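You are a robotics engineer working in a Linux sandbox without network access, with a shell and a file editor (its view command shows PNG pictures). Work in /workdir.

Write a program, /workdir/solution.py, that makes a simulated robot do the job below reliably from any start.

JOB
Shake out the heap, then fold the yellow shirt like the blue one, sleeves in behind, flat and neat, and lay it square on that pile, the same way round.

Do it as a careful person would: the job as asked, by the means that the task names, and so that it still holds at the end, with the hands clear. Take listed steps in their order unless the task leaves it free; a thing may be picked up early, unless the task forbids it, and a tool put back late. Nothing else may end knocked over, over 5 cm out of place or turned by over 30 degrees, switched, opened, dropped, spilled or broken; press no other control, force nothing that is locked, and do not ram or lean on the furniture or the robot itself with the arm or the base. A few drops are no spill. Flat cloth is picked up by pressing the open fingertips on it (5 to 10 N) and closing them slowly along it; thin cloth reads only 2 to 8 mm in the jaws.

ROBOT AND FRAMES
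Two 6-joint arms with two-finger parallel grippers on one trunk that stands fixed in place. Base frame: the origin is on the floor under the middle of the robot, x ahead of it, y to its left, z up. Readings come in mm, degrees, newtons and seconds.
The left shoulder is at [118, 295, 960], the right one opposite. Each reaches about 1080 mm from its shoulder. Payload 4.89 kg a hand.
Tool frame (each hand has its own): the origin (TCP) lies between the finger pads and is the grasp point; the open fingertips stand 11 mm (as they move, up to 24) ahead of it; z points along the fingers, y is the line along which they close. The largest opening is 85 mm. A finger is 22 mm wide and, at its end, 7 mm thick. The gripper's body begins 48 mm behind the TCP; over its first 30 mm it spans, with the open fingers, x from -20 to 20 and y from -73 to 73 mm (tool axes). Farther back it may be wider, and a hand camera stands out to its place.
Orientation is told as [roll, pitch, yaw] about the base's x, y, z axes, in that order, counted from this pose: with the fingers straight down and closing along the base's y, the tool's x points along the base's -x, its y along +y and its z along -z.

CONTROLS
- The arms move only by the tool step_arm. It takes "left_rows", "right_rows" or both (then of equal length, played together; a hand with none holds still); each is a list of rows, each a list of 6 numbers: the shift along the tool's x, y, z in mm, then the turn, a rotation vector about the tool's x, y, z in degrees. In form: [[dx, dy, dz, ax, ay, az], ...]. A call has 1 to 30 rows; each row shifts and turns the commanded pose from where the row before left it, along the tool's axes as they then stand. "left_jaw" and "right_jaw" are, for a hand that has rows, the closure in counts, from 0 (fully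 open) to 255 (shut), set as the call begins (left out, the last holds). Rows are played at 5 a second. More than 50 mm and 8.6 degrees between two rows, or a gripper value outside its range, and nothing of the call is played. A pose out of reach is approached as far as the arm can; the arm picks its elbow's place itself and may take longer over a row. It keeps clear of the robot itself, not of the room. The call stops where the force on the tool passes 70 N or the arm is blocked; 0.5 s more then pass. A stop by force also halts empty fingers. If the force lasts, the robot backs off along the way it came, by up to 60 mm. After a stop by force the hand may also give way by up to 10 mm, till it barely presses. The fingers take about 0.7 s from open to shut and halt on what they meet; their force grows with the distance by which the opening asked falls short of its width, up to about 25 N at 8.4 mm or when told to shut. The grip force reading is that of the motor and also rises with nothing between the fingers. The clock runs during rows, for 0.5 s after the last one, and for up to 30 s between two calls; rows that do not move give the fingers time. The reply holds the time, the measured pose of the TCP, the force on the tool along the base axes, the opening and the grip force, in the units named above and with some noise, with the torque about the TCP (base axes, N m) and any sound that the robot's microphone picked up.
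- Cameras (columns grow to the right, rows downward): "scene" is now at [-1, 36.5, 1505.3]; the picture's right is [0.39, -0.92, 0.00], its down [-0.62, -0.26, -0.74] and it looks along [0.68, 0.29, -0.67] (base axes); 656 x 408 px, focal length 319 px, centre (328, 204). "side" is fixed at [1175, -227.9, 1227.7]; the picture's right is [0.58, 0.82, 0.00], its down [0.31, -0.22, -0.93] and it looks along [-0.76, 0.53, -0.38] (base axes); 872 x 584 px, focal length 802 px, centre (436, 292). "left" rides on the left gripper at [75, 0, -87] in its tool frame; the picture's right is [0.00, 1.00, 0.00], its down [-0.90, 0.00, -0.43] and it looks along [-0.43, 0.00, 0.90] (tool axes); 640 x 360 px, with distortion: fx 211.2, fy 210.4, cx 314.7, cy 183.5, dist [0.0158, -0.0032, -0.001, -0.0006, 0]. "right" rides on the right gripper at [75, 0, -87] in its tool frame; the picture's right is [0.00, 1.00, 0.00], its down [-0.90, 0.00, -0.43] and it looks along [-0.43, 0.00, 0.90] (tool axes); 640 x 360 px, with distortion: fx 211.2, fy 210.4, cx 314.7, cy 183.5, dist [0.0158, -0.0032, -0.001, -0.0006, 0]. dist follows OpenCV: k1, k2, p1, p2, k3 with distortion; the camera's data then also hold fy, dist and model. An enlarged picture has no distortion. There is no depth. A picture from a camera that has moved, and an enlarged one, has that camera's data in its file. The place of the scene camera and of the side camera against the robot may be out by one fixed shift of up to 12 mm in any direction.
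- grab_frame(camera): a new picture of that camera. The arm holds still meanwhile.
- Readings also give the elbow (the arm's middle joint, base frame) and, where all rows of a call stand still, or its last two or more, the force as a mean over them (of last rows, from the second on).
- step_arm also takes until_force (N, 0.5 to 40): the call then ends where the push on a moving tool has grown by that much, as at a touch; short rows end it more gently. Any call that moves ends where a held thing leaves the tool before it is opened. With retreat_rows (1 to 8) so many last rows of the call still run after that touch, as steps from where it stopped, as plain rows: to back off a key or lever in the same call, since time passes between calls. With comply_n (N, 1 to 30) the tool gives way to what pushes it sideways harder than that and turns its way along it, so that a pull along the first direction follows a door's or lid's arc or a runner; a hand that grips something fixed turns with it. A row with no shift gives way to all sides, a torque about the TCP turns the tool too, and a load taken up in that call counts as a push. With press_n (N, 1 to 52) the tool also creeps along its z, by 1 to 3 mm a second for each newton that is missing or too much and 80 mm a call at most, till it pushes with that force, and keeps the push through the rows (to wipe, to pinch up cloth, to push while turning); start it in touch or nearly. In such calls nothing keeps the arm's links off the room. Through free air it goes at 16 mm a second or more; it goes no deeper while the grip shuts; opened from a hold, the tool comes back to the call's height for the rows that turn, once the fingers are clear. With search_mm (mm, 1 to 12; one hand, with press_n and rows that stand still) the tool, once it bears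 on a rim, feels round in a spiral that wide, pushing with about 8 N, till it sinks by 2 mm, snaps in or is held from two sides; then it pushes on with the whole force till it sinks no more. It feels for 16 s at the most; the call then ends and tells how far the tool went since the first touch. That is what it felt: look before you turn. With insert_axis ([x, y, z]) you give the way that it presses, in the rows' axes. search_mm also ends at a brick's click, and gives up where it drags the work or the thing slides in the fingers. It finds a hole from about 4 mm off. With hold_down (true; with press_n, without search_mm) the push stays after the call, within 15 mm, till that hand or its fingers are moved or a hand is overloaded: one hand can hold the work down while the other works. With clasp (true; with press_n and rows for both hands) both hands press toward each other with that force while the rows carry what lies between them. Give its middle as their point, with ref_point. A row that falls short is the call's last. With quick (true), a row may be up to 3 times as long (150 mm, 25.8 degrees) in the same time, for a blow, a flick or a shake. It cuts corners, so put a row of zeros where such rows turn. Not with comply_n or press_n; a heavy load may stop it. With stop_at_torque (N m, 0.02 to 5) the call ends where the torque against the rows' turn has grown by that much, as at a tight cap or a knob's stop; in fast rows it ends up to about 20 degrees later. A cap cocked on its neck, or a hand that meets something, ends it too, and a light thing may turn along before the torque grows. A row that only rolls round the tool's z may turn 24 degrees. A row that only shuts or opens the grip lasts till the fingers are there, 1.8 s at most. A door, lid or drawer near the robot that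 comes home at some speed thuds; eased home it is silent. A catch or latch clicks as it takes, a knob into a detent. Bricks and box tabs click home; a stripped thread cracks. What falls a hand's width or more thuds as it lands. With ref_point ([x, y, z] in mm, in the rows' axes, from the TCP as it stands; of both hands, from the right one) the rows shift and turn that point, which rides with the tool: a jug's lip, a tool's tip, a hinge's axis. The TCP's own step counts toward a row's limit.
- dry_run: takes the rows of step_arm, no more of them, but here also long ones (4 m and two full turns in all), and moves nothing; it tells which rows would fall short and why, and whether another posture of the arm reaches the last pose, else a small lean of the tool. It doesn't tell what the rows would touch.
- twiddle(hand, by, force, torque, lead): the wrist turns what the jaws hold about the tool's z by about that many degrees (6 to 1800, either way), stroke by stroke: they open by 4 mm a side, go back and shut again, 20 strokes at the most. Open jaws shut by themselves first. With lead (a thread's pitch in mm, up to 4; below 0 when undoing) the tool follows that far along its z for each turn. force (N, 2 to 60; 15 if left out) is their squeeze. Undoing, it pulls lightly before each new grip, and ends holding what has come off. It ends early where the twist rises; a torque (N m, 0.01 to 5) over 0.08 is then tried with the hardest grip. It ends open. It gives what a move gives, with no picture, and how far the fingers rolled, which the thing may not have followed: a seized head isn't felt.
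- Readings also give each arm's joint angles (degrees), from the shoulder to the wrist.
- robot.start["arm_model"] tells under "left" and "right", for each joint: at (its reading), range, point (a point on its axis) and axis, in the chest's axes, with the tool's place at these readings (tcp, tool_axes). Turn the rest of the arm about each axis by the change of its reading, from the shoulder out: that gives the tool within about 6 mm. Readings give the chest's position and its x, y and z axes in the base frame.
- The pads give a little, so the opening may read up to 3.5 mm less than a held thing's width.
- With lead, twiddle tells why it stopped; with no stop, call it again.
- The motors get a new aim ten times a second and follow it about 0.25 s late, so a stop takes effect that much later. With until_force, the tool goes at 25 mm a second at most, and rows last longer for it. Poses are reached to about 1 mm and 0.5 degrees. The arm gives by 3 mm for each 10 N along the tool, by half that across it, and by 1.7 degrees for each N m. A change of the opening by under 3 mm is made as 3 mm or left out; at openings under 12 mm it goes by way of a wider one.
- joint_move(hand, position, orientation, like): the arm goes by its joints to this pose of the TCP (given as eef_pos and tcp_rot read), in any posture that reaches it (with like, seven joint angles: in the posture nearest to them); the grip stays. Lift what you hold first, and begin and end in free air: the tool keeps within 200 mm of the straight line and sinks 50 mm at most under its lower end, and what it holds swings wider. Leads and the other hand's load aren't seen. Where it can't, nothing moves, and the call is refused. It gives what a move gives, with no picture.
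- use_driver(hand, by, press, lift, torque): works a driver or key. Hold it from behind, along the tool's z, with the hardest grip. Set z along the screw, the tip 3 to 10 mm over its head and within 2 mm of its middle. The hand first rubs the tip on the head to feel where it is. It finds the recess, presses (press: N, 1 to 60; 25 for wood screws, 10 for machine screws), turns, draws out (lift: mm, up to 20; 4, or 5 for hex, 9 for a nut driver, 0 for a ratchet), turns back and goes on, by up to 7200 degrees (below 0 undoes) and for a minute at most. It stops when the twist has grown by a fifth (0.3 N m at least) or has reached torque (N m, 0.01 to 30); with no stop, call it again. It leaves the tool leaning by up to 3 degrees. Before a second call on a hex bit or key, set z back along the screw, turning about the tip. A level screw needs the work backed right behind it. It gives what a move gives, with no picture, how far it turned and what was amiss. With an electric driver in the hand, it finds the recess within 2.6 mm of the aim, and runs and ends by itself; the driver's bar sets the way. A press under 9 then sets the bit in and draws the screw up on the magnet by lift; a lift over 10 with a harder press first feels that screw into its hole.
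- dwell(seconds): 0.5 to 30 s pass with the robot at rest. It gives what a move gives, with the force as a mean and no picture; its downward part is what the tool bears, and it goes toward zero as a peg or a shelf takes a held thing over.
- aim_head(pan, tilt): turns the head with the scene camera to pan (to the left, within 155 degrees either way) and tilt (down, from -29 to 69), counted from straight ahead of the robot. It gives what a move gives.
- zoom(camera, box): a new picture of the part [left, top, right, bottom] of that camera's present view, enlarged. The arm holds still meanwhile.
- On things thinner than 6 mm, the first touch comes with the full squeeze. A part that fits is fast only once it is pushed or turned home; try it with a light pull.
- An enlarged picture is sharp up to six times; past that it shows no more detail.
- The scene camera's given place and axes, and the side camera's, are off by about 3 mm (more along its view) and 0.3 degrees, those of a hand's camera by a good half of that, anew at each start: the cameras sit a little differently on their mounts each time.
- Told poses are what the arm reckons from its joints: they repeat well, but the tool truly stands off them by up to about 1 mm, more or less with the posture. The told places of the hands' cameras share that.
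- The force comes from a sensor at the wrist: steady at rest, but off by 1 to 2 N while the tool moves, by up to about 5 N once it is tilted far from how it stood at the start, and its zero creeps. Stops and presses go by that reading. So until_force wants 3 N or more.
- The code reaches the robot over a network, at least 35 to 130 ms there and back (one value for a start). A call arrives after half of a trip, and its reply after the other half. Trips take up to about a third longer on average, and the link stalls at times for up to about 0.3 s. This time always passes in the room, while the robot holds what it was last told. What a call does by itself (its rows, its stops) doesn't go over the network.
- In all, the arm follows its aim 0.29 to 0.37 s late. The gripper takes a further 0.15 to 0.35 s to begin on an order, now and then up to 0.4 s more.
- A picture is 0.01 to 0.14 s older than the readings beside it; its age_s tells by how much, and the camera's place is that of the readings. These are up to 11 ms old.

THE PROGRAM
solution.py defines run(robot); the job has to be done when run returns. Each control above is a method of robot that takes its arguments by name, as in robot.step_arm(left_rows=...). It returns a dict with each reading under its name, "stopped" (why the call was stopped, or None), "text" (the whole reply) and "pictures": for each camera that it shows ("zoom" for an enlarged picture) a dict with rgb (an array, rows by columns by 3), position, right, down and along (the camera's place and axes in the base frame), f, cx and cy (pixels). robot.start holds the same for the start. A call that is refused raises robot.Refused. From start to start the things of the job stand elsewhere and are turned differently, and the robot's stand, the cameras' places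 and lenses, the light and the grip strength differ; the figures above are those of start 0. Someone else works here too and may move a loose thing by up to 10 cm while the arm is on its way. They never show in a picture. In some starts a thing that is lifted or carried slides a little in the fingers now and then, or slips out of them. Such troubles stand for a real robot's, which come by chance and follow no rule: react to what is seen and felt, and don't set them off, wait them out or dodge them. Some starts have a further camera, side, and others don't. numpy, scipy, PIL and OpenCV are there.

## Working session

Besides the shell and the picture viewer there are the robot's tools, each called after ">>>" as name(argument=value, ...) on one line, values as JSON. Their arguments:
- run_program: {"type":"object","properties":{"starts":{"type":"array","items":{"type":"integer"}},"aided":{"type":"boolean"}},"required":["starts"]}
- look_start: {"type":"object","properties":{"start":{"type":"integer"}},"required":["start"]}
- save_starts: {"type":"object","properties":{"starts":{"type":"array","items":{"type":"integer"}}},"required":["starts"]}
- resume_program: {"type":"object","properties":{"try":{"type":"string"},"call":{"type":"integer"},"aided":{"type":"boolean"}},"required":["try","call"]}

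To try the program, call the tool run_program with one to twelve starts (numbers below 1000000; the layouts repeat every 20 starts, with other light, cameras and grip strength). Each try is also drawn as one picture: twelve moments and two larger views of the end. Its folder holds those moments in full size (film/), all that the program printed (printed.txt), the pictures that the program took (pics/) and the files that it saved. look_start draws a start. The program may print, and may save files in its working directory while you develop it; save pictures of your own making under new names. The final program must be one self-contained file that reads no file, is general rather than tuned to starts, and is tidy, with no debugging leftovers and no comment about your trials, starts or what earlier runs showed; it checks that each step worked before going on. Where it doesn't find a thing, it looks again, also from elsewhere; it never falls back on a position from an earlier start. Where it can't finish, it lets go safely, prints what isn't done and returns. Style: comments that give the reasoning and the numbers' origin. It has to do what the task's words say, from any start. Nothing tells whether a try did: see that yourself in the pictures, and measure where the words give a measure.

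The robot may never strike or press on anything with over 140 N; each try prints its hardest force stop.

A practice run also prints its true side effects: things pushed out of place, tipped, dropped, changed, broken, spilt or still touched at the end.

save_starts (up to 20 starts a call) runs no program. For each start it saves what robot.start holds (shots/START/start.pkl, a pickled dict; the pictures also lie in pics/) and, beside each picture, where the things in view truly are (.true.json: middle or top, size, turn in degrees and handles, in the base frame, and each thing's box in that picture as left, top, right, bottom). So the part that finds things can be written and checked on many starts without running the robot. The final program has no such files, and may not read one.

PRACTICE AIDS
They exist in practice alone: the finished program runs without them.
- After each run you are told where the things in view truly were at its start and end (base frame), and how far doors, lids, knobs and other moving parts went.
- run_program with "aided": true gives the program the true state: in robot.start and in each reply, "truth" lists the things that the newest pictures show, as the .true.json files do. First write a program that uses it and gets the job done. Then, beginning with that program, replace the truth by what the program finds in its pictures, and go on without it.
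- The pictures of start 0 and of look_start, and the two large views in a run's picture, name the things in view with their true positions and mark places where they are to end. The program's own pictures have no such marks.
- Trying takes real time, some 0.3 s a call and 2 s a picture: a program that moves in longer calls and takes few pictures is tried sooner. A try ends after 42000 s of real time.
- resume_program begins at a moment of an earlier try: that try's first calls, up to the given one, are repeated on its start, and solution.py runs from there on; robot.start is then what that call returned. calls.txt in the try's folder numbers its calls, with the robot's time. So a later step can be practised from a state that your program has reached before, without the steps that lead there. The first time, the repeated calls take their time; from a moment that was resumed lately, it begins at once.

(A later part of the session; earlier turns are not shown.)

View /workdir/v/a.png

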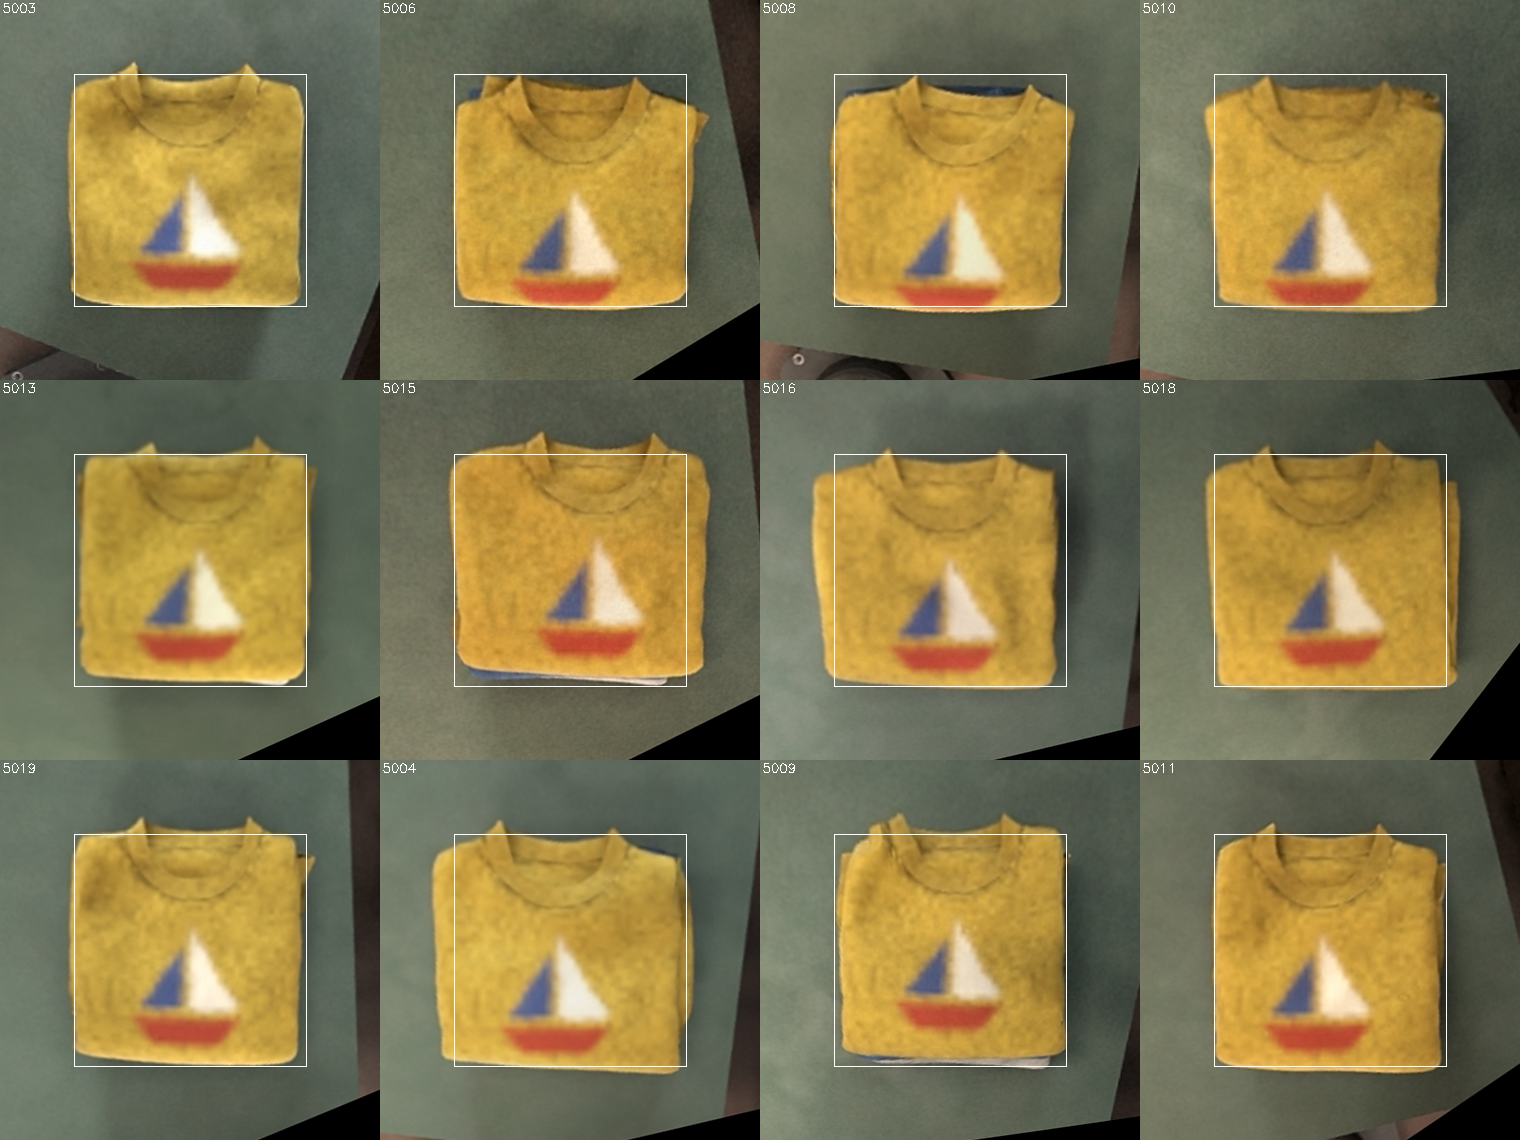

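```bash
cd /workdir && python3 -c "
import cv2,numpy as np,glob
print(cv2.imread('runs/032_start5015/film.png').shape)
ims=[]
for k in (5003,5006,5008,5010,5013,5015,5016,5018,5019,5004,5009,5011):
    f=sorted(glob.glob(f'runs/032_start{k}/film/*.png'))[-1]; im=cv2.imread(f)
    hsv=cv2.cvtColor(im,cv2.COLOR_BGR2HSV); m=((hsv[...,0]>16)&(hsv[...,0]<32)&(hsv[...,1]>150)&(hsv[...,2]>90)).astype(np.uint8)
    n,l,st,c=cv2.connectedComponentsWithStats(cv2.morphologyEx(m,cv2.MORPH_OPEN,np.ones((5,5),np.uint8))); i=1+np.argmax(st[1:,4]); x,y=c[i].astype(int)
    p=cv2.copyMakeBorder(im,80,80,80,80,cv2.BORDER_CONSTANT)[y+20:y+140,x+20:x+140]
    p=cv2.resize(p,(360,360),interpolation=cv2.INTER_CUBIC); cv2.putText(p,str(k),(4,16),0,.55,(255,255,255),1); ims.append(p)
cv2.imwrite('v/a.png',np.vstack([np.hstack(ims[i:i+4]) for i in (0,4,8)]))"
```

```text
(1000, 1280, 3)
```

View /workdir/v/a.png

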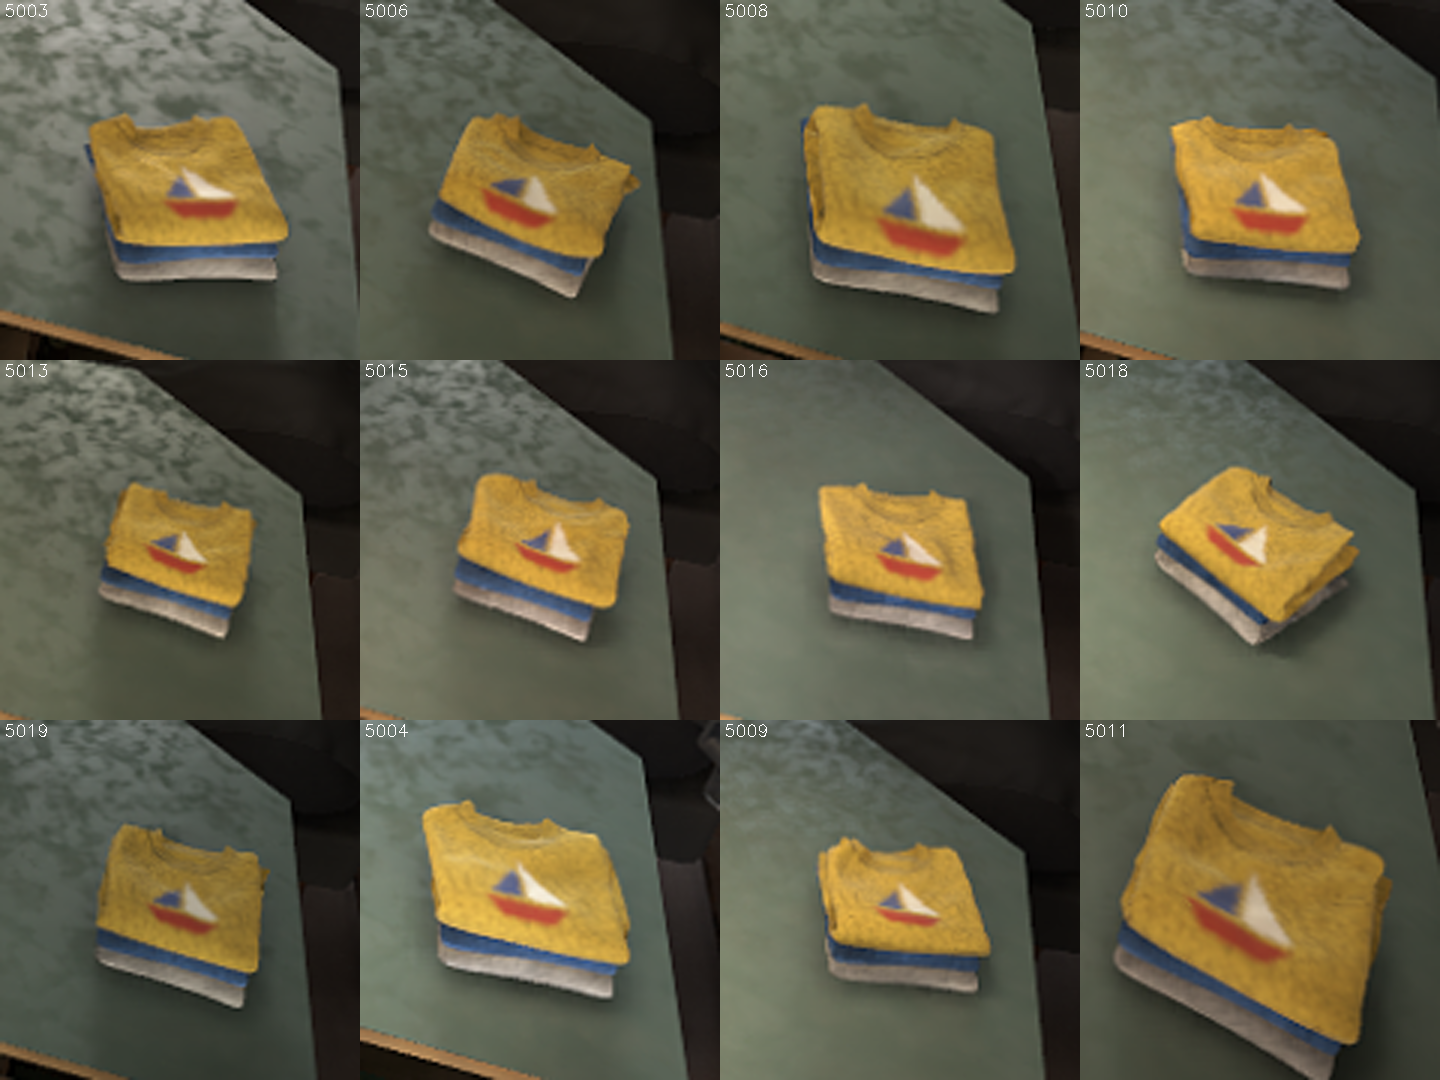

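View /workdir/runs/032_start5015/film.png

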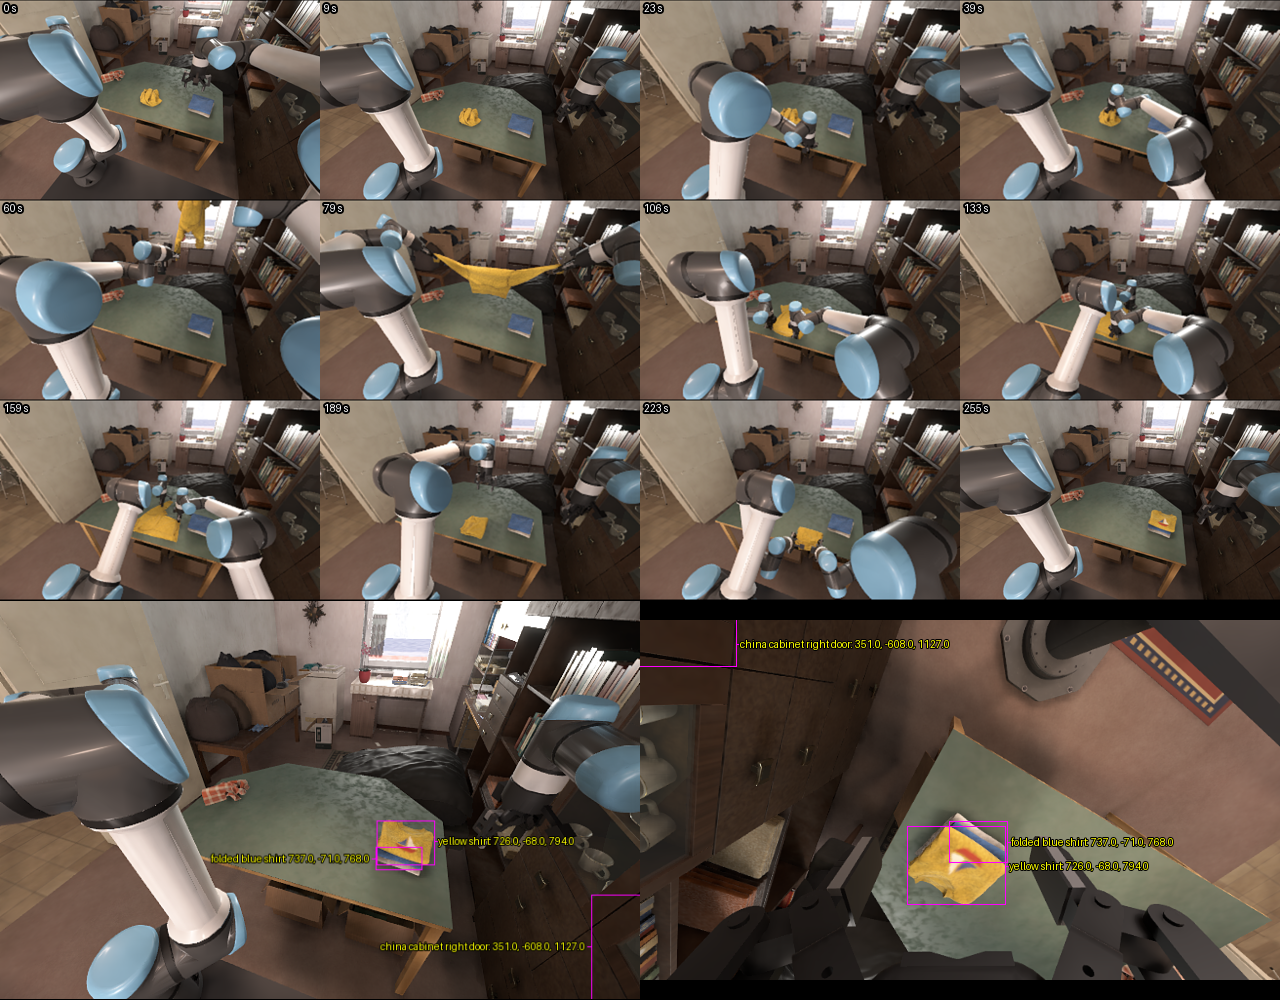

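```bash
cd /workdir && cmp solution.py runs/032_start5011/solution.py && cmp solution.py runs/031_start4011/solution.py && echo "identical to the tried file" && python3 -m py_compile solution.py && grep -nE "open\(|imwrite|imread|pickle|truth|log\(\"|DEV|np\.(load|save)" solution.py; grep -n "print(" solution.py; grep -h Setback runs/03[12]_start*/printed.txt
```

```text
identical to the tried file
610:    def take_in_print(self):
652:    cloth.take_in_print()
664:    motif, stations = cloth.take_in_print(), range(-54, 55, 9)
1655:            print("The yellow shirt lies folded on the pile.")
1658:            print(f"Setback: {setback}.")
1665:    print("Not done: the yellow shirt does not lie neatly folded on the pile.")
Setback: a hand was stopped on its way.
Setback: the first sleeve sticks out past the collar.
```

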